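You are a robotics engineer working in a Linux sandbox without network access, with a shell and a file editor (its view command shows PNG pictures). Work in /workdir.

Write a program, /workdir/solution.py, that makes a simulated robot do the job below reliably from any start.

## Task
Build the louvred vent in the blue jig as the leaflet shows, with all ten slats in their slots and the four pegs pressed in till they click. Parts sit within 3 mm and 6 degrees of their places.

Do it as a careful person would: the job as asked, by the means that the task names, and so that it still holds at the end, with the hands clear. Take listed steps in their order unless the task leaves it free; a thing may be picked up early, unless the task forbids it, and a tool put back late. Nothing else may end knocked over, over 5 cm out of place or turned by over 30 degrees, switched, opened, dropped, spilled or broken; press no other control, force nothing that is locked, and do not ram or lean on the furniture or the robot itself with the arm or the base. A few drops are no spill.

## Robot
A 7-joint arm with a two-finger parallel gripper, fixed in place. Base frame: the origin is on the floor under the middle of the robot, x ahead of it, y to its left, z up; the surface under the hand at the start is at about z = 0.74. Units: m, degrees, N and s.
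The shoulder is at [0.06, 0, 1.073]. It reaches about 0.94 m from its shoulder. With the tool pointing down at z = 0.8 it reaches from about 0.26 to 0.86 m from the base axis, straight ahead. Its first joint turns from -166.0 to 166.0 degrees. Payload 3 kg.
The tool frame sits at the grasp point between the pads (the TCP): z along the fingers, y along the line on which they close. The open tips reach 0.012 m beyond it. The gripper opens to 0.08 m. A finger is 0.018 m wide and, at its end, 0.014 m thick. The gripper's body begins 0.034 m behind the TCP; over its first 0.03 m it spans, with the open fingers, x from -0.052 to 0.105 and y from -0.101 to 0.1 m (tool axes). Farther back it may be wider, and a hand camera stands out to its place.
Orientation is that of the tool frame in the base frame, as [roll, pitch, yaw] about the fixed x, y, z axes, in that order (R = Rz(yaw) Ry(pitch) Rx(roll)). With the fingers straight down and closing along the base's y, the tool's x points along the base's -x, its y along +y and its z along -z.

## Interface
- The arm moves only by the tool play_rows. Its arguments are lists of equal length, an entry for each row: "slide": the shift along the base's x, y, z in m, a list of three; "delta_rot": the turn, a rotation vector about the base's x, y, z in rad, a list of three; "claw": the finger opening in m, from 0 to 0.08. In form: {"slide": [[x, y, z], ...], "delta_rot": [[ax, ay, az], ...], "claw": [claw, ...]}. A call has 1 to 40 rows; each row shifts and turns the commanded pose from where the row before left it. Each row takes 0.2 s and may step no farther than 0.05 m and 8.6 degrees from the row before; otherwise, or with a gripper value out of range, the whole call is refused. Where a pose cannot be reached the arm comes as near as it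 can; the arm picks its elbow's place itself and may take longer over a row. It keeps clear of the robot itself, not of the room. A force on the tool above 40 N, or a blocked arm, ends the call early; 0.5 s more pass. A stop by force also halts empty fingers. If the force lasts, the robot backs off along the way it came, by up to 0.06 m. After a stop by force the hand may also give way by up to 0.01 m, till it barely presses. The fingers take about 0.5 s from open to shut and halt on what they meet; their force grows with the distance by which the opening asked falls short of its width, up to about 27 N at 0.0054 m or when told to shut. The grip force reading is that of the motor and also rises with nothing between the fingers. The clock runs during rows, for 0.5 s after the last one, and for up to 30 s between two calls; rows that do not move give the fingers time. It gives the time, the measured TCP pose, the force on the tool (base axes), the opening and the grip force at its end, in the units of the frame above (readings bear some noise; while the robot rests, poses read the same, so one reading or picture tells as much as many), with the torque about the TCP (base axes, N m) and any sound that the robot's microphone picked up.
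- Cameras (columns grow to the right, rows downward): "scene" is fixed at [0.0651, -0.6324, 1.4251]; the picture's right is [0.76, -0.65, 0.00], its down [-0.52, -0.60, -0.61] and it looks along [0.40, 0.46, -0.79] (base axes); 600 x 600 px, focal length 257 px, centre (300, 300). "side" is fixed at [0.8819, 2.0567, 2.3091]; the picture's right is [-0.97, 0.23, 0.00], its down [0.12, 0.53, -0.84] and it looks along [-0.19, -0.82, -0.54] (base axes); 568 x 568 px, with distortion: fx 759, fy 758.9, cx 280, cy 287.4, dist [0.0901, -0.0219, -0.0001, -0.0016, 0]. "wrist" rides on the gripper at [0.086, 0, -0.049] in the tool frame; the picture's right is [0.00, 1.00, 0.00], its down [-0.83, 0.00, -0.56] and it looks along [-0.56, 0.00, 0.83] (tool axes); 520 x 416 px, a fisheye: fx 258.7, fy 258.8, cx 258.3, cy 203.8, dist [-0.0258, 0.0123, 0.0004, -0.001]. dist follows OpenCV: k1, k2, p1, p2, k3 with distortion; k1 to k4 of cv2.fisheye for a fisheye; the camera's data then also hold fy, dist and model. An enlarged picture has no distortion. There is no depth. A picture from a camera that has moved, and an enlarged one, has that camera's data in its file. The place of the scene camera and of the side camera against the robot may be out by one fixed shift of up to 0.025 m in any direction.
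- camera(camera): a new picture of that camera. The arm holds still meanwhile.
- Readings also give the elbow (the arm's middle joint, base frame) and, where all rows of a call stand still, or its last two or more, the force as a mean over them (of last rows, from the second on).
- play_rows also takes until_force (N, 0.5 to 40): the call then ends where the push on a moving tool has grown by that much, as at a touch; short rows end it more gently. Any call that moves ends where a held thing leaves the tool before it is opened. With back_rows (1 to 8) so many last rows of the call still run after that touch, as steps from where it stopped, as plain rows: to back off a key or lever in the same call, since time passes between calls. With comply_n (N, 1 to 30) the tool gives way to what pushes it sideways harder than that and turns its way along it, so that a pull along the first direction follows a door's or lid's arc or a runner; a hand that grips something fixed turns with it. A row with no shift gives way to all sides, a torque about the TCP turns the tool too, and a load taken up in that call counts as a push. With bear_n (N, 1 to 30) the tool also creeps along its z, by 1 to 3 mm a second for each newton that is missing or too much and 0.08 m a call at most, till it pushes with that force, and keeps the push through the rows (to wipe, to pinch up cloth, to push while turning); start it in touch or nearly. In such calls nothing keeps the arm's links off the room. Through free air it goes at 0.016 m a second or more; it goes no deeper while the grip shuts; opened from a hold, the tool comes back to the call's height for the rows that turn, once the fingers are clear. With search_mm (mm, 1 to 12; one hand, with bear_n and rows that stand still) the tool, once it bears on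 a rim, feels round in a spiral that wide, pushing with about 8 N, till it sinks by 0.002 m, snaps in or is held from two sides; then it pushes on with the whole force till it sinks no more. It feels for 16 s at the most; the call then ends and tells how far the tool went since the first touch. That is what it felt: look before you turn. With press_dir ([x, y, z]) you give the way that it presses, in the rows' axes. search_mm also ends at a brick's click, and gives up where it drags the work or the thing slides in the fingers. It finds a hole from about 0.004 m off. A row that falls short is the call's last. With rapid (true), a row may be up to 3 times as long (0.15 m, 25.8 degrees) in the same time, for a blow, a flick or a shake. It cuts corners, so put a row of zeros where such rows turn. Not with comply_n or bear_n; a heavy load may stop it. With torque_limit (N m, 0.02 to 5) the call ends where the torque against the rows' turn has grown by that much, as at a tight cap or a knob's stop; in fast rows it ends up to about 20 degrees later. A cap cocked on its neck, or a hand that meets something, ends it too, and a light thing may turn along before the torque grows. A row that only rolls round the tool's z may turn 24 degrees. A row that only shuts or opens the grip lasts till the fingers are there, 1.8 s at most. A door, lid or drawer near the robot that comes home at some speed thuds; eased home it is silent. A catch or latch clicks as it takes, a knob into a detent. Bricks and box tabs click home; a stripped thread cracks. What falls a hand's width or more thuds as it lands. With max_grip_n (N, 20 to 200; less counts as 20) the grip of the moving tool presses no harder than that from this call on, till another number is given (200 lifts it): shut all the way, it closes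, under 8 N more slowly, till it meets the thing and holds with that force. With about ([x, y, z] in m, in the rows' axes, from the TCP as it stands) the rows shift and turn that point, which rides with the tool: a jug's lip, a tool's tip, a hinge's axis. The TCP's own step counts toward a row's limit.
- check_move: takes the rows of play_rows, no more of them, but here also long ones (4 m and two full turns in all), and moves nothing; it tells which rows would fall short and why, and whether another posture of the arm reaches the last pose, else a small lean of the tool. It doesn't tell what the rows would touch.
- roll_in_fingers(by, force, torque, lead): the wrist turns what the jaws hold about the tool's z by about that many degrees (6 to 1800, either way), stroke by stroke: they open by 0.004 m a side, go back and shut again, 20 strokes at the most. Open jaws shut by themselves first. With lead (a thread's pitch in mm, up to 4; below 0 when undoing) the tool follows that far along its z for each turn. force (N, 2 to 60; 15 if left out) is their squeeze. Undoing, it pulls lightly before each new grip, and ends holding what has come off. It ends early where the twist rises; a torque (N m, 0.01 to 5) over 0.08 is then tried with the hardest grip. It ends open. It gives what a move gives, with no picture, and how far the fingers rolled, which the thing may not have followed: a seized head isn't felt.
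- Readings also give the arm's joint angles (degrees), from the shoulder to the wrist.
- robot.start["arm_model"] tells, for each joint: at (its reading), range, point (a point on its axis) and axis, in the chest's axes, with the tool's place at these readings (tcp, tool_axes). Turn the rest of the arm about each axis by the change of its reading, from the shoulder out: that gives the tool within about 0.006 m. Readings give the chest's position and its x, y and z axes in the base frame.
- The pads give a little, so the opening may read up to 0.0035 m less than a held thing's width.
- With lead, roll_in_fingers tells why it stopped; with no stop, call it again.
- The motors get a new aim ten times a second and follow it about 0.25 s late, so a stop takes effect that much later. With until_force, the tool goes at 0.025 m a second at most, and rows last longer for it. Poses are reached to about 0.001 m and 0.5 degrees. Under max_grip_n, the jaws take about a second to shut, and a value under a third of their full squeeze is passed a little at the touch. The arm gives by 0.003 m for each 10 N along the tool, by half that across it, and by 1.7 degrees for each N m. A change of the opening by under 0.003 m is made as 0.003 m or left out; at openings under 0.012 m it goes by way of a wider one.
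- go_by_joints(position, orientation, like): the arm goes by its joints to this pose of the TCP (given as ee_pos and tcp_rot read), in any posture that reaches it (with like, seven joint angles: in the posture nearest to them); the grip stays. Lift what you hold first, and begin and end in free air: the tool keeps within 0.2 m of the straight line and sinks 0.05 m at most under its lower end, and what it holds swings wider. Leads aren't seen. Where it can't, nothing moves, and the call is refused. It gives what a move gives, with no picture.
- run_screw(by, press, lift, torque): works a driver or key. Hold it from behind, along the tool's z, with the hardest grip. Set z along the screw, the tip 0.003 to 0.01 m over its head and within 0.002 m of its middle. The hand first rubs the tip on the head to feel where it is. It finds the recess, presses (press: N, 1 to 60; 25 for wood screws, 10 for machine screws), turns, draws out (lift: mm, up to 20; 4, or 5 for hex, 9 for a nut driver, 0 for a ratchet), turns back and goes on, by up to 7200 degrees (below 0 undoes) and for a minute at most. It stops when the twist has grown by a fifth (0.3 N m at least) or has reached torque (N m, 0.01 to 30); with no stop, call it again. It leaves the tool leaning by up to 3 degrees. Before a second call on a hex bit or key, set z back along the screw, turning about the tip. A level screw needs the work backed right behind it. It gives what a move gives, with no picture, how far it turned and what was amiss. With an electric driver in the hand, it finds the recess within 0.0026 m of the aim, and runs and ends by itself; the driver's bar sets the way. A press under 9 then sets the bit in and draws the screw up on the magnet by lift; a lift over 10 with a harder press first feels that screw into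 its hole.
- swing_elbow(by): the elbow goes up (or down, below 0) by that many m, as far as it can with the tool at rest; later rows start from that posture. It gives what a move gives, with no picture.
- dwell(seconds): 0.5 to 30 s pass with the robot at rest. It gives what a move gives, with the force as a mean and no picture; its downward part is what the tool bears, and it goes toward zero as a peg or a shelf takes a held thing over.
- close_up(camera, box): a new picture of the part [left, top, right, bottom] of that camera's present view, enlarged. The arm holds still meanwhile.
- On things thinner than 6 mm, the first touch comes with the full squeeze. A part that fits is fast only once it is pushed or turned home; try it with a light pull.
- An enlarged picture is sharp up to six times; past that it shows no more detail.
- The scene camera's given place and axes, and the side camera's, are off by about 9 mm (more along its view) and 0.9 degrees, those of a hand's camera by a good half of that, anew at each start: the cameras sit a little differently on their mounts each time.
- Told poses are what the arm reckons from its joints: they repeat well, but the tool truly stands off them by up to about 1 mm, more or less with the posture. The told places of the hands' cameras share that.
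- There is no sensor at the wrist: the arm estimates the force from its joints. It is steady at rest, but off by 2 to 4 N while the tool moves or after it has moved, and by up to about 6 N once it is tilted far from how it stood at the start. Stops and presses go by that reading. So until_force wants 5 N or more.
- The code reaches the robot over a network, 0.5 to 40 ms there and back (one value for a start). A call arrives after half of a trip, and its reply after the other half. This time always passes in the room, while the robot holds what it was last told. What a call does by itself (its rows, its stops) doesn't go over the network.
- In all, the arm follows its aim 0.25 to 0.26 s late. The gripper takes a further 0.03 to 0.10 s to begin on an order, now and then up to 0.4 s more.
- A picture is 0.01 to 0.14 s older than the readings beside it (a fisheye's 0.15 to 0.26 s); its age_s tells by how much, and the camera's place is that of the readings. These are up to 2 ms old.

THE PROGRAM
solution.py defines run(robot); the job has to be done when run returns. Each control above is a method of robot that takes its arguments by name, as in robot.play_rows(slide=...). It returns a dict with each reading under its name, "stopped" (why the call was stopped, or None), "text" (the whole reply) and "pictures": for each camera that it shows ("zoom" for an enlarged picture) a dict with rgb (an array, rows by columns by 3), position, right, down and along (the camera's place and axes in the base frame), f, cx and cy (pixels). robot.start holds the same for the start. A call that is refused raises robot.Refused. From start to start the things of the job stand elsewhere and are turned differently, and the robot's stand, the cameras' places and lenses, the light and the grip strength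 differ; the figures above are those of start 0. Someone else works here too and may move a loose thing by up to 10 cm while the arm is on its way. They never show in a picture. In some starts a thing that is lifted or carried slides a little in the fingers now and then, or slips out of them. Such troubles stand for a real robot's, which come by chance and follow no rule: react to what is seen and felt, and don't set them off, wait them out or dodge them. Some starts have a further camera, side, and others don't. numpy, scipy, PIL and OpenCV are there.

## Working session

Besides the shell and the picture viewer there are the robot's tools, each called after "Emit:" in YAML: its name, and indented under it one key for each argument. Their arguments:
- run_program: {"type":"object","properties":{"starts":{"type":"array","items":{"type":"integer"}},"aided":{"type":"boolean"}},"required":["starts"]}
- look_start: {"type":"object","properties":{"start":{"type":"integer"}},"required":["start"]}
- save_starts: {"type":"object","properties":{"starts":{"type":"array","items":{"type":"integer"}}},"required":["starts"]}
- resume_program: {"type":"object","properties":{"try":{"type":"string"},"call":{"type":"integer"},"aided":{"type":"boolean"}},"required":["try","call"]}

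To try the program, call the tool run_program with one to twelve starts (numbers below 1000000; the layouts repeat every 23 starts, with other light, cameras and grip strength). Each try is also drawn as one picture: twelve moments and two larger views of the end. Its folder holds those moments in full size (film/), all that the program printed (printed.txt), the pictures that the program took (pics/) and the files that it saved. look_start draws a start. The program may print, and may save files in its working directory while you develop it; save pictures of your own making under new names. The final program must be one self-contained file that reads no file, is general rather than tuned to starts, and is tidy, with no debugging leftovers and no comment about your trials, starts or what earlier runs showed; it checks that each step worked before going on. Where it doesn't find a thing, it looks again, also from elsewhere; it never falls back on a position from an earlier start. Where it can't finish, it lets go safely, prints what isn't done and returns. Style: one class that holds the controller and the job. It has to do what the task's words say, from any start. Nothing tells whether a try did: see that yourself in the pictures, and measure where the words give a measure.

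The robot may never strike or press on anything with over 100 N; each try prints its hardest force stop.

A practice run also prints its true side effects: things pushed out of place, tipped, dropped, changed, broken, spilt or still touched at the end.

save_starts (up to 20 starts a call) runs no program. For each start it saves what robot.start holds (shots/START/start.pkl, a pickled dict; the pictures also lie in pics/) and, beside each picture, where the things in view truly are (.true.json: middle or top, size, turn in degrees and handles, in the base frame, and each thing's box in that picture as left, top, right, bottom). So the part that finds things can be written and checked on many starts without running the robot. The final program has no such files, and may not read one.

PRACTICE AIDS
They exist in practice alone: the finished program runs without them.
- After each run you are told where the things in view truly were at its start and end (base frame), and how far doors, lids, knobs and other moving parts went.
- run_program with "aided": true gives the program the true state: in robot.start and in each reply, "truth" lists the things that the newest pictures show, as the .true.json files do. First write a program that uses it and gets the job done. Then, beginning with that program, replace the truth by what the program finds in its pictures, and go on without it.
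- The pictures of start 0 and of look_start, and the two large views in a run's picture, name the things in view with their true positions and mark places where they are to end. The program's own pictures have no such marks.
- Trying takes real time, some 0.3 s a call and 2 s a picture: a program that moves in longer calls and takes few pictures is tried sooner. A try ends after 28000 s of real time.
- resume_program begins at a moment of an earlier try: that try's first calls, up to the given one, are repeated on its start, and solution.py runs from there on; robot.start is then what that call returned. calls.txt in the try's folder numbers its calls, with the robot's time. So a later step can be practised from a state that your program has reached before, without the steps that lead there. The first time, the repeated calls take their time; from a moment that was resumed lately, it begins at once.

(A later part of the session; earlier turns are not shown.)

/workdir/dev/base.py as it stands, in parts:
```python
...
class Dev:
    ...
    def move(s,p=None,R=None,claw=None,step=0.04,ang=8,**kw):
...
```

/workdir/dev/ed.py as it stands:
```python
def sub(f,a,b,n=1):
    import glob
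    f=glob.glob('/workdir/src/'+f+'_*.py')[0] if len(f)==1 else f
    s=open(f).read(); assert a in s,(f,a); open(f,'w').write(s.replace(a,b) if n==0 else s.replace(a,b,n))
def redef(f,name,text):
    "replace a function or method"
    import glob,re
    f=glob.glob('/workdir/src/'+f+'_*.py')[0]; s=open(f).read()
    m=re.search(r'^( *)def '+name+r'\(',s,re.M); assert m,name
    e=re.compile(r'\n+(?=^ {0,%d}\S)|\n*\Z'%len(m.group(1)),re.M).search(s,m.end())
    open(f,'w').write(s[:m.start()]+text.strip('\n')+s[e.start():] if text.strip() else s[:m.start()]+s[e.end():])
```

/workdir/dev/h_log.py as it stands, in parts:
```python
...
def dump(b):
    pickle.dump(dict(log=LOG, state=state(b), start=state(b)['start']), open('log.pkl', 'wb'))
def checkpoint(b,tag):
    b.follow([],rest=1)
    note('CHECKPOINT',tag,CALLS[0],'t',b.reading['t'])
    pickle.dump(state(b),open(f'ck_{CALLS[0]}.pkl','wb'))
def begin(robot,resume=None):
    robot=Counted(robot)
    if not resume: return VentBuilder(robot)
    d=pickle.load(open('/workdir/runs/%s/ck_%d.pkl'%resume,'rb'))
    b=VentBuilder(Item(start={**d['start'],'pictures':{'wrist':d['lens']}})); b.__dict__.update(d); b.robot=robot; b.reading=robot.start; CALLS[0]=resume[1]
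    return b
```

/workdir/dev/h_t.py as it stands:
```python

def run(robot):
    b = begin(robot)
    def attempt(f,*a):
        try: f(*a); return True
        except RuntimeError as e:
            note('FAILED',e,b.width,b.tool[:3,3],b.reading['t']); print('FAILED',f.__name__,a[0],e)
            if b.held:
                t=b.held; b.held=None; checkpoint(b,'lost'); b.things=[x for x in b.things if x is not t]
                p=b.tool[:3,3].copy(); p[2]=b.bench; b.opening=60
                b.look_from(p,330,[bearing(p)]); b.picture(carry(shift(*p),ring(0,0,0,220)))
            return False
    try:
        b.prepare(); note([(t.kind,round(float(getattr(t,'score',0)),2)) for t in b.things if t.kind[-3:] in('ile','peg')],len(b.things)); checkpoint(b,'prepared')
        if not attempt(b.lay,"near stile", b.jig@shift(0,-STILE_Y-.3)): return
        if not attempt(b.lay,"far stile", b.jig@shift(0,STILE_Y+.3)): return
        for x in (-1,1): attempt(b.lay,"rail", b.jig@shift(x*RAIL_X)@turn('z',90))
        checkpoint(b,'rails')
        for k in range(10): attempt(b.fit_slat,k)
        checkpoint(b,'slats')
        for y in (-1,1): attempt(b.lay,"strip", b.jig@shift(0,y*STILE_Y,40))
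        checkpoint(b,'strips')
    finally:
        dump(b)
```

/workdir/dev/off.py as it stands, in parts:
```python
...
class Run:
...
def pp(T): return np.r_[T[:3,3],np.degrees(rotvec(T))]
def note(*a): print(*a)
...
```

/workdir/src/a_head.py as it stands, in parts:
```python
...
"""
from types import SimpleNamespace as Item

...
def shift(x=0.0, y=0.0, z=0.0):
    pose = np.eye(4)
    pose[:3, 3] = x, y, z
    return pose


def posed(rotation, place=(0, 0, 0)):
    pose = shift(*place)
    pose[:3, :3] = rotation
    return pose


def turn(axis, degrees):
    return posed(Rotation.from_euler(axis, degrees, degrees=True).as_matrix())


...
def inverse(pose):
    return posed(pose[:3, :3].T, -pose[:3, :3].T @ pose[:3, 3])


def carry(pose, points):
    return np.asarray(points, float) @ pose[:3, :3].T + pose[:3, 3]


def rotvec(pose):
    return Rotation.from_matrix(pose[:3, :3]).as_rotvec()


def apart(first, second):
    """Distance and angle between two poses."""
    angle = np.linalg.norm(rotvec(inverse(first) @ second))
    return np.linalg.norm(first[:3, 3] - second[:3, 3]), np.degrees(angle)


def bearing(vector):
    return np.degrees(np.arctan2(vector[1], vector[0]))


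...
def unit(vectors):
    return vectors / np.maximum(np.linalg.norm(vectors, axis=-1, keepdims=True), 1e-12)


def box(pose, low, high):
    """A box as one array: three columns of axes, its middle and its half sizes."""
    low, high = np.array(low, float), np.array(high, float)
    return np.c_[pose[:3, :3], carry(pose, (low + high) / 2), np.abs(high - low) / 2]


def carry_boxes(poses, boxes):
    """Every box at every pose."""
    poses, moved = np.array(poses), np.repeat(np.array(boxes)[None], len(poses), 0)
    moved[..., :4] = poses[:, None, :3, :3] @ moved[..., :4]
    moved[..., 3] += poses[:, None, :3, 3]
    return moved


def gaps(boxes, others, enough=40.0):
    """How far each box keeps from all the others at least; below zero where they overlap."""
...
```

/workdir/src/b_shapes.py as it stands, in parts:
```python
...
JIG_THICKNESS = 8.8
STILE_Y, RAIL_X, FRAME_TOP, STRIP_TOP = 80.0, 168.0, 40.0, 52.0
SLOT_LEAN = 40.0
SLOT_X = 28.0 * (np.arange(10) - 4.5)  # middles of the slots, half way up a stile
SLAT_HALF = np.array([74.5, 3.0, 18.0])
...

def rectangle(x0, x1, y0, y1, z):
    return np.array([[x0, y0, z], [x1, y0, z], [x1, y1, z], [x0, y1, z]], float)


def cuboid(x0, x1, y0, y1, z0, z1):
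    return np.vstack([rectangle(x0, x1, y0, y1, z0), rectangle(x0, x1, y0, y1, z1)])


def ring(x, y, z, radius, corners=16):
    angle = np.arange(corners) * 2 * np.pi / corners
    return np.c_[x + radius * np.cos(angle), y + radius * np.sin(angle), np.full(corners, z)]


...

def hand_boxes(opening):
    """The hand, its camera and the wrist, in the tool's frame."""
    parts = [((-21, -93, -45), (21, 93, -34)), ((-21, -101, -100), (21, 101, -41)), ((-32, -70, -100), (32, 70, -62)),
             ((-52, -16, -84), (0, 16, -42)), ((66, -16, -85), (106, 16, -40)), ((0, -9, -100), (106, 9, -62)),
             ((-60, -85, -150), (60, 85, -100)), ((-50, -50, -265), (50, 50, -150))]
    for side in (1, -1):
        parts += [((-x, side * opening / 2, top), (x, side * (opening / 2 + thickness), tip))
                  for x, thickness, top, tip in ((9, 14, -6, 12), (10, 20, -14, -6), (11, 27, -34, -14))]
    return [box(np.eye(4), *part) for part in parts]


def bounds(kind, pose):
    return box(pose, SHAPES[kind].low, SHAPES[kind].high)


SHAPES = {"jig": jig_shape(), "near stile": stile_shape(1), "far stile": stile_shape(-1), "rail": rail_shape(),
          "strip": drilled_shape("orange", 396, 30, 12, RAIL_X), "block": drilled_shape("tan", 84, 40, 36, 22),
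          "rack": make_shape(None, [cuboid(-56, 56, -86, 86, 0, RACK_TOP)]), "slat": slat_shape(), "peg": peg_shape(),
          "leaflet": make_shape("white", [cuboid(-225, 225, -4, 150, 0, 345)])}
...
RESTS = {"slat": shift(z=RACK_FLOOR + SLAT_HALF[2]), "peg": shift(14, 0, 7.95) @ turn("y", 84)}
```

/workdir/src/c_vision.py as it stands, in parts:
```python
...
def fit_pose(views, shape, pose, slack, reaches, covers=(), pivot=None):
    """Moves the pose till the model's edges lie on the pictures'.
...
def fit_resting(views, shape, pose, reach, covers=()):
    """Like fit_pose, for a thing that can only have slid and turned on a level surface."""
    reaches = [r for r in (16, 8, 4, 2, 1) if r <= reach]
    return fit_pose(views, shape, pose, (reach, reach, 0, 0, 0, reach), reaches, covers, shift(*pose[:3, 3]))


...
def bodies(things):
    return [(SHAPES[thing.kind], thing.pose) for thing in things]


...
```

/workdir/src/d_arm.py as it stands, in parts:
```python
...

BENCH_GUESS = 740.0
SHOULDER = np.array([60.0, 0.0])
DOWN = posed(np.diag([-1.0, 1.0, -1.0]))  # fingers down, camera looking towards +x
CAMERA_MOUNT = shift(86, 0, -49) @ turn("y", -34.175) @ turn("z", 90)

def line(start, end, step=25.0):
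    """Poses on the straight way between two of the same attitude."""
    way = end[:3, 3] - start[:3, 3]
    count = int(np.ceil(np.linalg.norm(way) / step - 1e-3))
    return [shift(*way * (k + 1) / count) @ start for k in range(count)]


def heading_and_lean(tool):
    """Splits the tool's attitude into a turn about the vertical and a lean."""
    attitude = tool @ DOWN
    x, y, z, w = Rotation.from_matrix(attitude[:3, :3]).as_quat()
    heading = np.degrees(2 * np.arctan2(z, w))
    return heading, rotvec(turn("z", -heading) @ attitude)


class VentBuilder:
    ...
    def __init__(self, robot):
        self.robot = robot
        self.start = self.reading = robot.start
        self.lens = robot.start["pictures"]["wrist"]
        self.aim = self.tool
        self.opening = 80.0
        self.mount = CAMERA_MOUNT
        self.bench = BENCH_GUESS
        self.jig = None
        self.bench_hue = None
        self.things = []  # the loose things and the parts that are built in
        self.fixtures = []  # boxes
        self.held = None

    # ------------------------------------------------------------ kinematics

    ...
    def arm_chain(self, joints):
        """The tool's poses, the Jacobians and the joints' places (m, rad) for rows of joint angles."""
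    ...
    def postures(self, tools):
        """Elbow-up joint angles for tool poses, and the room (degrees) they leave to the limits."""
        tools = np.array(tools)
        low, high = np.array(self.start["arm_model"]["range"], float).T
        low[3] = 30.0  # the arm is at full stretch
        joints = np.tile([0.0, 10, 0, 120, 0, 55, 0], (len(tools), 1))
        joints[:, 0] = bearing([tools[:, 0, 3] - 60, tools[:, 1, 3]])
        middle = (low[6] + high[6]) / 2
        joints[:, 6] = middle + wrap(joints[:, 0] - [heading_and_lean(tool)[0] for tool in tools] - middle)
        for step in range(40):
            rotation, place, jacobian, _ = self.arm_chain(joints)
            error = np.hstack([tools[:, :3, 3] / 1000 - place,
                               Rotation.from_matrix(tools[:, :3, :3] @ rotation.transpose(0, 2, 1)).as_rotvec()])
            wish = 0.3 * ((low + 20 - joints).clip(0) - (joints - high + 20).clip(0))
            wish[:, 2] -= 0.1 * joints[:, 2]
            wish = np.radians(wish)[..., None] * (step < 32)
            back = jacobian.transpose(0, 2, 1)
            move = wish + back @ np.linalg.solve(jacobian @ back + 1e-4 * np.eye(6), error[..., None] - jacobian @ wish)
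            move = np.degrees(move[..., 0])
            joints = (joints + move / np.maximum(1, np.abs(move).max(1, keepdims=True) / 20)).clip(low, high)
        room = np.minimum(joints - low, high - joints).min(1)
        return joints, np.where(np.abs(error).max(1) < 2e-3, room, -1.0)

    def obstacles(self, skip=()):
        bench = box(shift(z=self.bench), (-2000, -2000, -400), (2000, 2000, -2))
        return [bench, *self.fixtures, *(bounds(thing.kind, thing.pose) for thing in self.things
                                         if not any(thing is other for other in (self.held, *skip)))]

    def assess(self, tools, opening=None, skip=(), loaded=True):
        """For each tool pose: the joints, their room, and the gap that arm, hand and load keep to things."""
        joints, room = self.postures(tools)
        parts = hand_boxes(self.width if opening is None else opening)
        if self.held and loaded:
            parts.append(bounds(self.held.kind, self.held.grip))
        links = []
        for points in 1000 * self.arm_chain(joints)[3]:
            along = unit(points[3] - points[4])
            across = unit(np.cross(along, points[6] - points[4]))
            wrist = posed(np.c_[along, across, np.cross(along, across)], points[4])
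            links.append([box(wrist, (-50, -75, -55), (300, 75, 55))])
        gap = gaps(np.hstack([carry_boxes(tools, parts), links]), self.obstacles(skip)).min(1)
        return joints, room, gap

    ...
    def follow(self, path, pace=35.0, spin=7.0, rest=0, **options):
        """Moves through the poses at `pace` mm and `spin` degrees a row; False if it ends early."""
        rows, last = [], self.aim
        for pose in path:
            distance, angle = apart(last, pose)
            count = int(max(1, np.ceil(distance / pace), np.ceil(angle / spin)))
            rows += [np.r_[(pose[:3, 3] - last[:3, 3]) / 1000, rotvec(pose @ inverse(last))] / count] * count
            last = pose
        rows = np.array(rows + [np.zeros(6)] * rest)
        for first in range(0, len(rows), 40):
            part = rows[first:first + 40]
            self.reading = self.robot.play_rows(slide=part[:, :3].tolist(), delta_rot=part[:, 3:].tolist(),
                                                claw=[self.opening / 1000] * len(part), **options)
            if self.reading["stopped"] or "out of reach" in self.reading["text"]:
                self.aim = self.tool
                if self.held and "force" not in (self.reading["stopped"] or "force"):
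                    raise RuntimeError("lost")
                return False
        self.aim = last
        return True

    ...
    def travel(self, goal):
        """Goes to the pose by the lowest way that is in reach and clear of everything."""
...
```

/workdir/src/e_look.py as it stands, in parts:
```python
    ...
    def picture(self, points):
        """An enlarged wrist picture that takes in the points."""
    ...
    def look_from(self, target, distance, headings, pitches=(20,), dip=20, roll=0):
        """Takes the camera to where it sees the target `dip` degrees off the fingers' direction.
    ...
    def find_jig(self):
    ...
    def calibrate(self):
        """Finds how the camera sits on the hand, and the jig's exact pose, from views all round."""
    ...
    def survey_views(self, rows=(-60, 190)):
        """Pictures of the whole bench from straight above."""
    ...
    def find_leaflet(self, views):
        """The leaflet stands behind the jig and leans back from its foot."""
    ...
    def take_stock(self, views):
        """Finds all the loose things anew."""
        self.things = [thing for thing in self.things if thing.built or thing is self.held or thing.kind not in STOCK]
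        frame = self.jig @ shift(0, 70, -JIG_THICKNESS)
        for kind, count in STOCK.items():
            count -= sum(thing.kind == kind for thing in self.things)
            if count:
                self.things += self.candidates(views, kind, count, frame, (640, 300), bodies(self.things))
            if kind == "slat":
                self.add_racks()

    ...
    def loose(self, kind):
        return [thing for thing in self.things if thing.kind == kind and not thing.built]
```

```bash
cd /workdir; python3 - <<'E'
exec(open('dev/ed.py').read())
redef('a','carry_boxes','''
def carry_boxes(poses, boxes):
    """The boxes at every pose; each pose may have a set of its own."""
    poses = np.array(poses)
    moved = np.array(boxes) + np.zeros((len(poses), 1, 1, 1))
    moved[..., :4] = poses[:, None, :3, :3] @ moved[..., :4]
    moved[..., 3] += poses[:, None, :3, 3]
    return moved
''')
sub('a','from types import','from functools import cache\nfrom itertools import product\nfrom types import')
sub('b','def hand_boxes','@cache\ndef hand_boxes')
open('src/b_shapes.py','a').write('''# ---------------------------------------------------------------- grasps


def bar_grasp(kind, x, overlap, spare, flip, pitch, roll=0):
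    """Across a long part, `x` from its middle, with the tips `overlap` past its top edge."""
    _, half, top = SHAPES[kind].high
    side, lean = np.sign(roll), np.radians(abs(roll))
    width = (2 * half + overlap * np.sin(lean)) / np.cos(lean)
    pose = shift(x, 0, top) @ turn("z", flip) @ DOWN @ shift(0, -side * half) @ turn("x", roll) \\
        @ shift(0, side * width / 2, overlap - FINGER_TIP) @ turn("y", pitch)
    return Item(pose=pose, width=width, opening=round(width + spare), lifts=abs(x) <= 40,
                cost=abs(x) / 3 + abs(pitch) / 4 + abs(roll) - 3 * min(overlap, 14) - overlap / 8 - spare / 4)


def peg_grasp(x, y, height, width, spare, heading, pitch):
    """From above, `x` along the lying peg from its middle, with the tips `height` over the bench."""
    pose = shift(x, y, height + 8.6 + abs(pitch) / 8) @ turn("z", heading) @ DOWN @ turn("y", pitch) @ PAD
    return Item(pose=inverse(RESTS["peg"]) @ pose, width=width, opening=width + spare, lifts=True,
                cost=abs(width - 16) / 2 + abs(y) + height + abs(pitch) / 4 - spare / 4)


@cache
def grasps(kind, makeshift=False):
    """The ways to take a part: for building it in, or makeshift ones for moving it on the bench."""
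    flips = (0, 180)
    overlaps = {"strip": (9, 6.5, 2.6), "slat": (12,)}.get(kind, (22, 14))
    if kind == "peg" and makeshift:
        ways = [peg_grasp(*way) for ways in (
            product([21], [0], (1, 4.5), [16], (14, 5), flips, (0, 25)),
            product((2, -10, -20), [0], [0.8], [8], (14, 5), flips, (0, 25)),
            product([0], (0, 5, -5), [0.8], [60], (12, 5), (90, -90), (0, 25))) for way in ways]
    elif kind == "peg":  # half of the quarter turn that sets it upright is made before the fingers shut
        ways = [Item(pose=shift(-4.5, 0, 7) @ DOWN @ turn("y", -lean) @ PAD, width=16, opening=16 + spare, lifts=True,
                     cost=abs(lean - 50) / 2 - spare / 4) for lean, spare in product((44, 50, 56), (14, 6))]
    elif kind == "slat":
        ways = [bar_grasp(kind, *way) for way in product([0], overlaps, [11], flips, (0, 15, 30))]
    elif makeshift:
        places = (0, 40, -40) if kind == "rail" else (0, 40, -40, 90, -90, 135, -135)
        ways = [bar_grasp(kind, *way) for way in product(places, overlaps, (16, 6), flips, (0, 24))]
        ways += [bar_grasp(kind, *way) for way in product(places, [6], [10], flips, (0, 16, 32), (12, -12, 21, -21, 29, -29))]
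    else:
        ways = [bar_grasp(kind, *way) for way in product((0, 20, -20, 40, -40), overlaps, (16, 6), flips, (0, 12, 24, 32))]
    hands = carry_boxes([way.pose for way in ways], [hand_boxes(way.opening) for way in ways])
    return [way for way, gap in zip(ways, gaps(hands, [bounds(kind, np.eye(4))]).min(1)) if gap > 1.5]


''')
sub('d','''DOWN = posed(np.diag([-1.0, 1.0, -1.0]))  # fingers down, camera looking towards +x
''','')
sub('b','''

def rectangle''','''FINGER_TIP = 12.0
DOWN = posed(np.diag([-1.0, 1.0, -1.0]))  # fingers down, camera looking towards +x
PAD = shift(z=-3.4)  # the tool's place from the middle of its pads


def rectangle''')
sub('d','low[3] = 30.0','low[3] = 38.0')
redef('d','obstacles','''
    def obstacles(self, skip=None, finished=False):
        """Boxes round all that stands on the bench now, or will once the frame is finished; the bench comes first."""
        things = [thing for thing in self.things if thing is not skip and thing is not self.held]
        boxes = [box(shift(z=self.bench), (-2000, -2000, -400), (2000, 2000, 0)), *self.fixtures]
        if finished:
            things = [thing for thing in things if thing.kind in ("peg", "block", "rack", "leaflet")]
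            boxes.append(box(self.jig, (-199, -96, 0), (199, 96, STRIP_TOP)))
        return boxes + [bounds(thing.kind, thing.pose) for thing in things]
''')
redef('d','assess','''
    def assess(self, tools, openings=None, obstacles=None):
        """For each tool pose: the joints, their room, and the gap that arm, hand and load keep to things."""
        joints, room = self.postures(tools)
        if openings is None:
            parts = hand_boxes(round(self.opening)) + ([bounds(self.held.kind, self.held.grip)] if self.held else [])
        else:
            parts = [hand_boxes(opening) for opening in openings]
        points = 1000 * self.arm_chain(joints)[3]
        along = unit(points[:, 3] - points[:, 4])
        across = unit(np.cross(along, points[:, 6] - points[:, 4]))
        forearm = np.stack([along, across, np.cross(along, across), points[:, 4] + 125 * along,
                            np.tile((175, 75, 55), (len(joints), 1))], -1)
        boxes = np.hstack([carry_boxes(tools, parts), forearm[:, None]])
        return joints, room, gaps(boxes, obstacles or self.obstacles()).min(1)

    def rate(self, pairs, obstacles, least_room=0.0, least_gap=0.3):
        """What it costs to come down to each (part's pose, grasp); infinite where it can't be done."""
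        if not pairs:
            return np.zeros(0)
        tools = [shift(z=height) @ pose @ grasp.pose for pose, grasp in pairs for height in (0, HOVER)]
        _, room, gap = self.assess(tools, [grasp.opening for _, grasp in pairs for _ in range(2)], obstacles)
        room, gap = room.reshape(-1, 2).min(1), gap.reshape(-1, 2).min(1)
        return np.where((room >= least_room) & (gap >= least_gap),
                        20 / (room.clip(0) + 1) - room.clip(max=20) / 4 - 2 * gap.clip(max=4) - gap / 10, np.inf)
''')
sub('d','BENCH_GUESS = 740.0\n','BENCH_GUESS = 740.0\nHOVER = 55.0\n')
sub('d','''                if self.held and "force" not in (self.reading["stopped"] or "force"):
                    raise RuntimeError("lost")
''','')
sub('d','''            if self.reading["stopped"] or "out of reach" in self.reading["text"]:
''','''            self.snapped |= any(sound in self.reading["text"].partition("heard:")[2] for sound in ("snap", "click"))
            if self.held and self.width < self.held.width - 4:
                self.aim = self.tool
                raise InterruptedError(f"the {self.held.kind} slipped out of the fingers")
            if self.reading["stopped"] or "out of reach" in self.reading["text"]:
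''')
sub('d','        self.held = None\n','        self.held = None\n        self.snapped = False\n')
open('src/d_arm.py','a').write('''    def go(self, goal):
        if not self.travel(goal):
            raise InterruptedError("the arm did not get where it was to go")

    def settle(self, goal):
        """Works off most of what the arm falls short of the pose."""
        for _ in range(3):
            miss = goal[:3, 3] - self.tool[:3, 3]
            if np.abs(miss).max() < 0.3:
                break
            self.follow([shift(*0.6 * miss) @ self.aim], rest=1)

    def glide(self, goal, **options):
        """A straight move that keeps the correction made so far."""
        return self.follow([posed(goal[:3, :3], self.aim[:3, 3] + goal[:3, 3] - self.tool[:3, 3])], **options)

    def rise(self, height, pace=12.0):
        self.follow([shift(z=height) @ self.aim], pace=pace, rest=1)

    def set_jaws(self, opening):
        self.opening = opening
        self.follow([], rest=4)

''')
open('src/e_look.py','a').write('''
    def covers(self, thing):
        return bodies(other for other in self.things if other is not thing and other.kind != "rack")

    def see(self, thing, margin=12):
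        shape = SHAPES[thing.kind]
        corners = cuboid(*np.c_[shape.low - margin, shape.high + margin].ravel())
        return self.picture(carry(thing.pose, np.vstack([corners * (share, 1, 1) for share in (1, 0.5, 0)])))

    def see_from_above(self, thing, margin=20):
        middle = bounds(thing.kind, thing.pose)[:, 3]
        headings = heading_and_lean(self.aim)[0], *(bearing(middle[:2] - SHOULDER) + np.array([0, 45, -45, 180]))
        self.look_from(middle, 150 + 0.8 * SHAPES[thing.kind].high[0], headings, (25, 10, 40, -10, -25), 25)
        return self.see(thing, margin)
''')
open('src/f_job.py','w').write('''
    # ------------------------------------------------------------ planning a part's way

    def deliveries(self, thing, targets, obstacles):
        """The grasps with which the thing can be brought to one of the targets, each with its best target."""
        ways = grasps(thing.kind)
        costs = self.rate([(target, way) for way in ways for target in targets], obstacles).reshape(len(ways), -1)
        return [Item(grasp=way, target=targets[row.argmin()], cost=way.cost + row.min())
                for way, row in zip(ways, costs) if row.min() < np.inf]

    def best_plan(self, thing, plans, obstacles, least_room=0.0):
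        costs = self.rate([(thing.pose, plan.grasp) for plan in plans], obstacles, least_room)
        costs += [plan.cost for plan in plans]
        return plans[costs.argmin()] if np.isfinite(costs).any() else None

    def free_places(self, thing):
        """Poses on the bench where the thing would lie clear of all else, the nearest first."""
        shape, rest = SHAPES[thing.kind], RESTS.get(thing.kind, np.eye(4))
        flat = thing.pose @ inverse(rest)
        angles = (0, 10, -10) if shape.high[0] > 100 else range(-180, 180, 30)
        moves = sorted(product((0, 20, 40, 60, 80, 110, 140, 180, 230, 290, 360, 440), range(0, 360, 15), angles),
                       key=lambda move: move[0] + abs(move[2]) / 3)
        axes = bearing(self.jig[:3, 0])
        poses = np.array([shift(*flat[:2, 3], self.bench) @ turn("z", axes + way) @ shift(far)
                          @ turn("z", bearing(flat[:3, 0]) + angle - axes - way) @ rest
                          for far, way, angle in moves if far or not way])
        ends = np.array([carry(inverse(self.jig) @ pose, [shape.low, shape.high]) for pose in poses])
        on_bench = (np.abs(ends[..., :2] - BENCH_MIDDLE) < BENCH_HALF - 25).all((1, 2))
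        gap = gaps(carry_boxes(poses, [bounds(thing.kind, np.eye(4))]), self.obstacles(thing)[1:])[:, 0]
        return poses[on_bench & (gap > (25 if thing.kind == "peg" else 5))]

    def plan_move(self, thing, plans, later):
        """A makeshift grasp, and a place from which one of the plans will work among the `later` obstacles."""
        now, ways = self.obstacles(thing), grasps(thing.kind, True)
        costs = self.rate([(thing.pose, way) for way in ways], now) + [way.cost for way in ways]
        ways = [ways[k] for k in np.argsort(costs)[:10] if costs[k] < np.inf]
        plans = sorted(plans, key=lambda plan: plan.cost)[:8]
        places = self.free_places(thing) if ways and plans else []
        for first in range(0, len(places), 40):
            batch = places[first:first + 40]
            costs = self.rate([(place, plan.grasp) for place in batch for plan in plans], later, 6.0)
            for place in batch[np.isfinite(costs).reshape(len(batch), -1).mean(1) > (0.9 if thing.kind == "peg" else 0)]:
                for way, cost in zip(ways, self.rate([(place, way) for way in ways], now, 3.0)):
                    if cost < np.inf and (way.lifts or self.slides_freely(thing, way, place, now)):
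                        return Item(grasp=way, target=place)
        return None

    def slides_freely(self, thing, grasp, place, obstacles):
        poses = line(thing.pose, place, 10) + [place]
        gap = gaps(carry_boxes(poses, [bounds(thing.kind, np.eye(4))]), obstacles[1:])
        return gap.min() > 2 and np.isfinite(self.rate([(pose, grasp) for pose in poses], obstacles)).all()

    # ------------------------------------------------------------ handling

    def pick(self, thing, grasp):
        """Grips the thing, after a last look from close by."""
        shape, covers = SHAPES[thing.kind], self.covers(thing)
        views = [self.see_from_above(thing)] if shape.high[0] > 100 else []
        self.opening = grasp.opening
        self.go(shift(z=HOVER) @ thing.pose @ grasp.pose)
        views.append(self.see(thing))
        pose, share = fit_resting(views, shape, thing.pose, 8, covers)
        near, near_share = fit_resting(views[-1:], shape, pose, 2, covers)
        note("pick", thing.kind, views[-1].n, "share", share, near_share, pp(inverse(thing.pose) @ pose), grasp.opening, pp(grasp.pose @ DOWN))
        if min(share, near_share) < 0.45 or apart(pose, near)[0] > 4 or apart(pose, thing.pose)[0] > 10:
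            raise InterruptedError(f"the {thing.kind} is no longer where it was")
        thing.pose, goal = pose, pose @ grasp.pose
        above = shift(z=min(HOVER, carry(pose, shape.corners)[:, 2].max() + 24 - goal[2, 3])) @ goal
        self.glide(above, pace=5, until_force=9)
        self.settle(above)
        self.glide(goal, pace=3, until_force=9)
        if apart(self.tool, goal)[0] > 3:
            raise InterruptedError(f"something is in the way at the {thing.kind}")
        self.settle(goal)
        self.set_jaws(0.0)
        note("  grip", self.width, pp(inverse(goal) @ self.tool), self.reading["force"])
        slack = 8 if abs(grasp.pose[2, 1]) > 0.15 else 3
        if abs(self.width - grasp.width) > slack:
            self.set_jaws(grasp.opening)
            raise InterruptedError(f"the fingers did not catch the {thing.kind}")
        miss = (inverse(self.tool) @ goal)[:3, 3]
        thing.grip, thing.width = shift(miss[0], 0, miss[2]) @ inverse(grasp.pose), self.width
        self.held, thing.built = thing, False

    def lift(self):
        self.follow([shift(z=15) @ self.aim], pace=4)
        self.rise(HOVER - 15)

    def check_grip(self):
        """Looks whether the held thing has slid in the fingers, and allows for it."""
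        thing = self.held
        thing.pose = self.tool @ thing.grip
        view = self.see(thing, 10)
        slack = (0 if thing.kind == "strip" else 4, 0.3, 4, 0.2, 5, 0.2)
        pose, share = fit_pose([view], SHAPES[thing.kind], view.tool @ thing.grip, slack, (8, 4, 2, 1, 0.6),
                               pivot=view.tool)
        slide = inverse(view.tool) @ pose @ inverse(thing.grip)
        x, z, pitch = slide[0, 3], slide[2, 3], np.degrees(rotvec(slide)[1])
        note("  in hand", view.n, share, np.array([x, z, pitch]), self.width)
        if share > 0.5 and (np.abs([x, z, pitch]) > ((2.2, 5, 2.5) if thing.kind == "slat" else (1, 2.5, 1.2))).any():
            note("  SLID")
            thing.grip = shift(x, 0, z) @ turn("y", pitch) @ thing.grip
            return True
        return False

    def lower(self, target, way, tolerance, offsets=((0, 0),)):
        """Takes the held thing along `way` to the target; where it meets a rim it tries a little aside."""
        def tool_at(share, offset=(0, 0)):
            return shift(*self.jig[:3, :2] @ offset - share * way) @ target @ inverse(self.held.grip)

        self.go(shift(z=25) @ tool_at(1))
        self.check_grip()
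        length, share = np.linalg.norm(way), 1.0
        for offset in offsets:
            self.glide(tool_at(share, offset), pace=6)
            self.settle(tool_at(share, offset))
            self.glide(tool_at(-1 / length, offset), pace=2, until_force=9)
            short = (tool_at(0, offset) - self.tool)[:3, 3] @ way / length
            note("  down", offset, short, self.reading["force"])
            if short < tolerance:
                return True
            share = (short + 3) / length
            self.glide(tool_at(share, offset), pace=3)
            if self.check_grip():
                share = 1.0
        return False

    def let_go(self, opening, away):
        thing, self.held = self.held, None
        thing.pose = self.tool @ thing.grip
        self.set_jaws(opening)
        self.follow([shift(*20 * unit(away)) @ self.aim], pace=6)
        self.rise(HOVER - 20)

    def move_aside(self, thing, plans, later):
        """Moves a thing that can't be taken properly where it lies to where it can."""
        plan = self.plan_move(thing, plans, later)
        note("move aside", thing.kind, pp(inverse(self.jig) @ thing.pose), plan and pp(inverse(self.jig) @ plan.target))
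        if plan:
            self.pick(thing, plan.grasp)
            if plan.grasp.lifts:
                self.lift()
                self.lower(plan.target, -10 * UP, 3)
            else:
                self.glide(plan.target @ inverse(thing.grip), pace=6, spin=2)
            self.let_go(plan.grasp.opening, UP)
            thing.pose, _ = fit_resting([self.see_from_above(thing)], SHAPES[thing.kind], plan.target, 16,
                                        self.covers(thing))
        return plan is not None

    def free_pegs(self):
        """Pegs that the finished frame or their neighbours would hem in are moved while that is possible."""
        for peg in self.loose("peg"):
            later = self.obstacles(peg, finished=True)
            plans = [Item(grasp=way, cost=way.cost) for way in grasps("peg")]
            if np.isfinite(self.rate([(peg.pose, plan.grasp) for plan in plans], later, 4.0)).mean() < 0.5:
                self.move_aside(peg, plans, later)

    def fetch(self, kind, targets):
        """Lifts a thing of the kind with a grasp that suits one of the targets."""
        things = sorted(self.loose(kind), key=lambda thing: apart(thing.pose, targets[0])[0])
        for thing in things:
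            obstacles = self.obstacles(thing)
            plans = self.deliveries(thing, targets, obstacles)
            plan = self.best_plan(thing, plans, obstacles)
            if not plan and self.move_aside(thing, plans, obstacles):
                plan = self.best_plan(thing, plans, obstacles)
            if plan:
                self.pick(thing, plan.grasp)
                self.lift()
                return thing, plan
        raise InterruptedError(f"no {kind} can be taken" if things else f"no loose {kind} was found")

    # ------------------------------------------------------------ the steps

    def built(self, word):
        return [thing for thing in self.things if thing.built and word in thing.kind]

    def spanning(self, points, height):
        """The level pose midway between two points, with its x along the jig's x or y."""
        first, second = sorted(carry(inverse(self.jig), points), key=np.sum)
        return self.jig @ shift(*(first + second)[:2] / 2, height) @ turn("z", bearing(second - first))

    def across_stiles(self, x, height):
        return self.spanning([carry(stile.pose, (x, 0, 20)) for stile in self.built("stile")], height)

    def hole_in(self, kind, x, y):
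        """The mouth of the hole in a rail or strip at this corner of the frame."""
        reach, top = (STILE_Y if kind == "rail" else RAIL_X), SHAPES[kind].high[2]
        holes = [carry(thing.pose, (end, 0, top)) for thing in self.built(kind) for end in (reach, -reach)]
        return min(holes, key=lambda hole: np.linalg.norm(hole - carry(self.jig, (x, y, 0))))

    def lay(self, kind, place, drop, tolerance):
        """Lays a stile, rail or strip straight down into its place and checks that it lies there."""
        thing, plan = self.fetch(kind, [place] if "stile" in kind else [place, place @ turn("z", 180)])
        self.lower(plan.target, -drop * UP, 3.0, 1.2 * TRIES)
        self.let_go(plan.grasp.opening, UP)
        thing.pose = plan.target
        view = self.see_from_above(thing)
        thing.pose, share = fit_pose([view], SHAPES[kind], plan.target, (5, 5, 0.3, 0.1, 2, 3), (8, 4, 2, 1),
                                     self.covers(thing))
        ends = [SHAPES[kind].low, SHAPES[kind].high]
        miss = np.abs(carry(inverse(plan.target) @ thing.pose, ends) - ends).max(0)
        note("  placed", view.n, share, pp(inverse(plan.target) @ thing.pose), miss)
        if share < 0.5 or (miss > (tolerance, tolerance, 3)).any():
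            raise InterruptedError(f"the {kind} does not lie in its place")
        thing.built = True

    def lay_stile(self, kind, side):
        self.lay(kind, self.jig @ shift(0, side * (STILE_Y + 0.3)), 22, 2.5)

    def lay_rail(self, side):
        self.lay("rail", self.across_stiles(side * RAIL_X, 0), 46, 2.5)

    def lay_strip(self, side):
        for rail in self.built("rail"):
            self.measure(rail, self.see_from_above(rail))
        holes = [self.hole_in("rail", end * RAIL_X, side * STILE_Y) for end in (-1, 1)]
        self.lay("strip", self.spanning(holes, FRAME_TOP), 8, 1.8)

    def measure(self, thing, view):
        """Follows the small shifts of a part that is built in."""
        pose, share = fit_pose([view], SHAPES[thing.kind], thing.pose, (1, 1, 0, 0, 0, 0.1), (2, 1), self.covers(thing))
        note("   measure", thing.kind, view.n, share, pp(inverse(self.jig) @ pose)[[0, 1, 5]])
        if share > 0.45:
            thing.pose = pose

    def slot(self, number):
        """The pose of a slat that is home in the slot."""
        return self.across_stiles(SLOT_X[number], 20) @ turn("x", SLOT_LEAN) @ shift(z=0.7)

    def slat_stands_out(self, slat, number):
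        """How far the slat stands out of its slot; None if it isn't in it."""
        slat.pose = self.slot(number) @ shift(z=12)
        view = self.see_from_above(slat, 25)
        fits = [fit_pose([view], SHAPES["slat"], self.slot(number) @ shift(z=out), (0.5, 0, 8, 0, 2, 0.3), (4, 2, 1),
                         self.covers(slat)) for out in (0, 9, 18, 27, 36)]
        slat.pose, share = max(fits, key=lambda fit: fit[1])
        note("  placed", view.n, share, pp(inverse(self.slot(number)) @ slat.pose))
        for stile in self.built("stile"):
            self.measure(stile, view)
        ends = carry(inverse(self.slot(number)) @ slat.pose, [(70, 0, 0), (-70, 0, 0)])
        return ends[:, 2].max() if share > 0.4 and ends[:, 2].min() > -6 else None

    def push_slat(self, slat, number, out):
        """Pushes the slat's top edge down the slot with the shut fingers."""
        edge = self.slot(number) @ shift(z=SLAT_HALF[2])
        tools = [edge @ turn("z", 90) @ DOWN @ turn("y", pitch) @ shift(z=-FINGER_TIP) for pitch in (-12, -25, -40)]
        tools.append(tools[-1] @ turn("z", 180))
        _, room, gap = self.assess(tools, [0] * len(tools), self.obstacles(slat))
        tool = tools[np.minimum(room, 5 * gap).clip(max=5).argmax()]
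        self.opening = 0.0
        start = shift(*edge[:3, 2] * (out + 8)) @ tool
        self.go(shift(z=20) @ start)
        self.glide(start, pace=6)
        self.glide(tool, pace=2, until_force=14)
        note("  pushed", pp(inverse(tool) @ self.tool), room, gap)
        self.rise(HOVER)

    def fit_slat(self, number):
        """The hand can't lean as far as the slot does, so the slat is set into its mouth and slides home."""
        mouth = self.slot(number) @ shift(0, -0.5, 15.5) @ turn("x", -10) @ shift(z=SLAT_HALF[2])
        slat, plan = self.fetch("slat", [mouth, mouth @ turn("z", 180)])
        self.lower(plan.target, -16 * mouth[:3, 2], 7.0, [(0, y) for y in (0, 1.3, -1.3, 2.6, -2.6, 4, -4, 0)])
        self.let_go(15, mouth[:3, 2])
        for _ in range(4):
            out = self.slat_stands_out(slat, number)
            if out is None:
                break
            if out < 2.5:
                slat.pose, slat.built = self.slot(number), True
                return
            self.push_slat(slat, number, out)
        raise InterruptedError("the slat is not home in its slot")

    def press_peg(self, peg, hole):
        """Presses slowly on the peg's head till it clicks."""
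        tools = [hole @ shift(z=SHAPES["peg"].high[2] + FINGER_TIP) @ turn("z", angle) @ DOWN for angle in range(0, 360, 30)]
        _, room, gap = self.assess(tools, [0] * len(tools), self.obstacles(peg))
        home = tools[np.minimum(room, gap).argmax()]
        above = shift(z=46) @ home
        self.opening = 0.0
        self.go(above)
        self.settle(above)
        idle = self.reading["force"][2]
        self.glide(home, pace=2, until_force=6)
        force = self.reading["force"][2] - idle
        note("  touch", self.tool[:3, 3] - home[:3, 3])
        for _ in range(40):
            if force > 32 or (self.snapped and force > 18):
                break
            self.follow([shift(z=-np.clip((30 - force) / 5, 0.5, 3)) @ self.aim], pace=1)
            force = self.reading["force"][2] - idle
        note("  pressed", self.snapped, self.tool[:3, 3] - home[:3, 3], force)
        peg.pose = shift(z=max(0, self.tool[2, 3] - home[2, 3])) @ hole
        self.rise(HOVER)

    def fit_peg(self, x, y):
        corner = x * RAIL_X, y * STILE_Y
        lower, upper = self.hole_in("rail", *corner), self.hole_in("strip", *corner)
        hole = posed(self.jig[:3, :3], (*(0.6 * lower + 0.4 * upper)[:2], self.jig[2, 3] + STRIP_TOP))
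        note("hole", lower - upper)
        peg, plan = self.fetch("peg", [hole @ shift(z=23) @ turn("z", angle) for angle in range(0, 360, 15)])
        self.snapped = False
        self.lower(plan.target, -26 * UP, 5.0, 1.6 * TRIES)
        self.let_go(plan.grasp.opening, UP)
        self.press_peg(peg, hole)
        if not self.snapped:
            raise InterruptedError("the peg did not click")
        peg.built = True

    # ------------------------------------------------------------ the job

    def prepare(self):
        self.find_jig()
        views = self.survey_views()
        self.find_leaflet(views)
        self.calibrate()
        for view in views:
            view.pose = view.tool @ self.mount
        self.fixtures = [box(self.jig, corners.min(0), corners.max(0)) for corners in SHAPES["jig"].solids]
        self.find_leaflet(views)
        self.take_stock(views)

    def recover(self):
        self.held = None
        self.rise(max(0, self.bench + 100 - self.aim[2, 3]))
        self.opening = 80.0
        self.take_stock(self.survey_views())

    def attempt(self, step, *arguments):
        for _ in range(4):
            try:
                return step(*arguments)
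            except InterruptedError as setback:
                print(f"Looking again: {setback}.")
                note("SETBACK", setback); checkpoint(self, "setback")
                self.recover()
        raise RuntimeError("a step failed again and again")

    def steps(self):
        return [("near stile", self.lay_stile, "near stile", -1), ("far stile", self.lay_stile, "far stile", 1),
                ("left rail", self.lay_rail, -1), ("right rail", self.lay_rail, 1),
                *((f"slat {number + 1}", self.fit_slat, number) for number in range(10)),
                ("near cover strip", self.lay_strip, -1), ("far cover strip", self.lay_strip, 1),
                *((f"peg {number + 1}", self.fit_peg, *corner) for number, corner in enumerate(product((-1, 1), (-1, 1))))]
''')
sub('d','HOVER = 55.0\n','''BENCH_MIDDLE, BENCH_HALF = np.array([0, 70]), np.array([640, 300])  # the part that is searched, in the jig's frame
HOVER = 55.0
UP = np.array([0.0, 0.0, 1.0])
TRIES = np.vstack([(0, 0), ring(0, 0, 0, 1, 6)[:, :2], ring(0, 0, 0, 2, 10)[:, :2], (0, 0)])
''')
sub('e','self.jig @ shift(0, 70, -JIG_THICKNESS)','self.jig @ shift(*BENCH_MIDDLE, -JIG_THICKNESS)')
sub('e','frame, (640, 300),','frame, BENCH_HALF,')
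open('dev/h_t.py','w').write('''
RESUME=None
def run(robot):
    b = begin(robot,RESUME)
    try:
        if not RESUME:
            b.prepare(); note([(t.kind,round(float(getattr(t,'score',0)),2)) for t in b.things if t.kind[-3:] in('ile','peg')],len(b.things)); b.done=0; checkpoint(b,'prepared')
        for name,step,*args in b.steps()[b.done:]:
            if b.done in (0,1,2,4,14): b.attempt(b.free_pegs)
            b.attempt(step,*args); b.done+=1; checkpoint(b,name)
        print('ALL DONE')
    except RuntimeError as e: print('GAVE UP at',b.done,e)
    finally:
        dump(b)
''')
E
cat > /tmp/p.py <<'E'
exec(open('/workdir/dev/off.py').read())
def worlds():
    for d in ['010_start0']+[f'016_start{s}' for s in (2,4,6,8,9,10)]:
        r=Run(d); ck=min(glob.glob(r.dir+'/ck_*.pkl'),key=lambda f:int(f.split('_')[-1][:-4])); st=pickle.load(open(ck,'rb'))
        r.b.things=st['things']; r.b.held=None; yield d,r.b
    for s in (1,3,5,7,11,12):
        r=Run(f'009_start{s}'); b=r.b
        views=[r.view(i) for i in range(len(r.log)-10,len(r.log))]
        b.fixtures = [box(b.jig, c.min(0), c.max(0)) for c in SHAPES["jig"].solids]; b.find_leaflet(views); b.take_stock(views); yield s,b
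for name,b in worlds():
    t0=time.time(); out=[]; J=b.jig
    def rel(T,kind): T=inverse(J)@T@inverse(RESTS.get(kind,np.eye(4))); return '(%d,%d,%d)'%(*T[:2,3],bearing(T[:3,0]))
    def aside(t,plans,later):
        p=b.plan_move(t,plans,later); out.append(f"{k}:{t.kind}{rel(t.pose,t.kind)}->"+(f"{rel(p.target,t.kind)}w{p.grasp.width:.0f}{'' if p.grasp.lifts else 'drag'}" if p else 'X'))
        if p: t.pose=p.target
        return p
    b.move_aside=aside
    both=lambda T:[T,T@turn('z',180)]
    steps=[('near stile',[J@shift(0,-80)]),('far stile',[J@shift(0,80)])]+[('rail',both(J@shift(x*168)@turn('z',90))) for x in (-1,1)]
    steps+=[('slat',both(J@shift(x,0,20)@turn('z',90)@turn('x',40)@shift(0,-.5,16.2)@turn('x',-10)@shift(z=18))) for x in SLOT_X]
    steps+=[('strip',both(J@shift(0,y*80,40))) for y in (-1,1)]+[('peg',[J@shift(x*168,y*80,75)@turn('z',a) for a in range(0,360,15)]) for x in (-1,1) for y in (-1,1)]
    for k,(kind,targets) in enumerate(steps):
        if k in (0,1,2,4,14): b.free_pegs()
        t=min(b.loose(kind),key=lambda t:apart(t.pose,targets[0])[0]); ob=b.obstacles(t)
        plans=b.deliveries(t,targets,ob); p=b.best_plan(t,plans,ob)
        if not p and aside(t,plans,ob): p=b.best_plan(t,plans,ob)
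        if not p: out.append(f'FAIL {k} {kind} {len(plans)}')
        t.pose=targets[0]@shift(z={'slat':0,'peg':-23}.get(kind,0)); t.built=True
        if kind=='slat': t.pose=b.slot(k-4)
    print(name,round(time.time()-t0),*out)
E
python3 /tmp/p.py
```

```text
010_start0 6 0:peg(372,199,-43)->X 0:peg(-308,177,101)->(-323,191,-18)w16 0:peg(-413,211,-65)->(-423,193,-155)w16 0:peg(342,95,-2)->(306,-39,-92)w60 1:peg(372,199,-43)->X 2:peg(372,199,-43)->X 4:peg(372,199,-43)->X 14:peg(372,199,-43)->X 19:peg(372,199,-43)->X FAIL 19 peg 6
016_start2 5 0:peg(206,-138,157)->(196,-156,7)w8 0:peg(-121,162,-142)->(-111,179,157)w16 0:peg(547,-37,-105)->(547,-37,-135)w16
016_start4 6 0:peg(-230,148,-36)->X 1:peg(-230,148,-36)->(-260,96,83)w8 14:strip(-18,-182,178)->X FAIL 14 strip 240
016_start6 6 0:peg(-190,209,-136)->(-190,209,-166)w16 0:peg(-325,201,-122)->(-342,211,-2)w16 0:peg(103,221,-114)->(103,221,-174)w16 0:peg(494,155,86)->X 1:peg(494,155,86)->X 2:peg(494,155,86)->X 4:peg(494,155,86)->X 14:peg(494,155,86)->X 19:peg(494,155,86)->X FAIL 19 peg 6
016_start8 6 0:peg(346,284,-3)->X 0:peg(-115,244,-171)->(114,244,-21)w60 0:peg(-390,233,-106)->(-407,243,-166)w16 1:peg(346,284,-3)->X 2:peg(346,284,-3)->X 4:peg(346,284,-3)->X 14:peg(346,284,-3)->X 19:peg(346,284,-3)->X FAIL 19 peg 6
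016_start9 5 0:peg(-386,213,-126)->(-403,223,-156)w16 0:peg(-160,143,2)->(-160,253,-147)w60
016_start10 10 0:peg(-17,238,176)->(2,238,-153)w16 0:peg(330,18,-27)->(504,-28,-87)w60 3:rail(506,234,160)->(400,205,160)w41 14:strip(0,-136,1)->X FAIL 14 strip 240
1 7 0:peg(-503,108,-46)->(-503,108,-76)w16 0:peg(-452,3,-24)->(-452,23,-24)w16 0:peg(270,-8,-77)->(289,-13,42)w16 2:rail(-453,195,177)->(-325,68,177)w41
3 6 0:peg(-138,245,-167)->(-166,217,-167)w60 0:peg(-390,201,109)->(-408,191,-160)w16 0:peg(285,66,-173)->(285,66,-53)w16
5 6 0:peg(-453,197,-2)->(-492,186,-2)w16 0:peg(223,17,-57)->X 1:peg(223,17,-57)->X 2:peg(223,17,-57)->X 4:peg(223,17,-57)->X 14:peg(223,17,-57)->X 18:peg(223,17,-57)->X FAIL 18 peg 6
7 5 0:peg(-227,-141,-42)->X 0:peg(173,128,150)->X 1:peg(-227,-141,-42)->(-246,-146,167)w60 1:peg(173,128,150)->X 2:peg(173,128,150)->X 4:peg(173,128,150)->X 14:peg(173,128,150)->X 18:peg(173,128,150)->X FAIL 18 peg 6
11 5 0:peg(408,235,-31)->X 0:peg(-333,185,162)->(-333,185,12)w16 0:peg(-405,89,-21)->(-457,119,-81)w60 0:peg(262,-23,-95)->X 1:peg(408,235,-31)->X 1:peg(262,-23,-95)->X 2:peg(408,235,-31)->X 2:peg(262,-23,-95)->(282,-23,-65)w16 4:peg(408,235,-31)->X 14:peg(408,235,-31)->X 19:peg(408,235,-31)->X FAIL 19 peg 6
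12 5 0:peg(312,180,55)->(326,195,145)w16 0:peg(82,318,-60)->(82,318,-30)w16 0:peg(-169,-124,-22)->X 1:peg(-169,-124,-22)->X 2:peg(-169,-124,-22)->X 4:peg(-169,-124,-22)->X 14:peg(-169,-124,-22)->X 16:peg(-169,-124,-22)->X FAIL 16 peg 6
```

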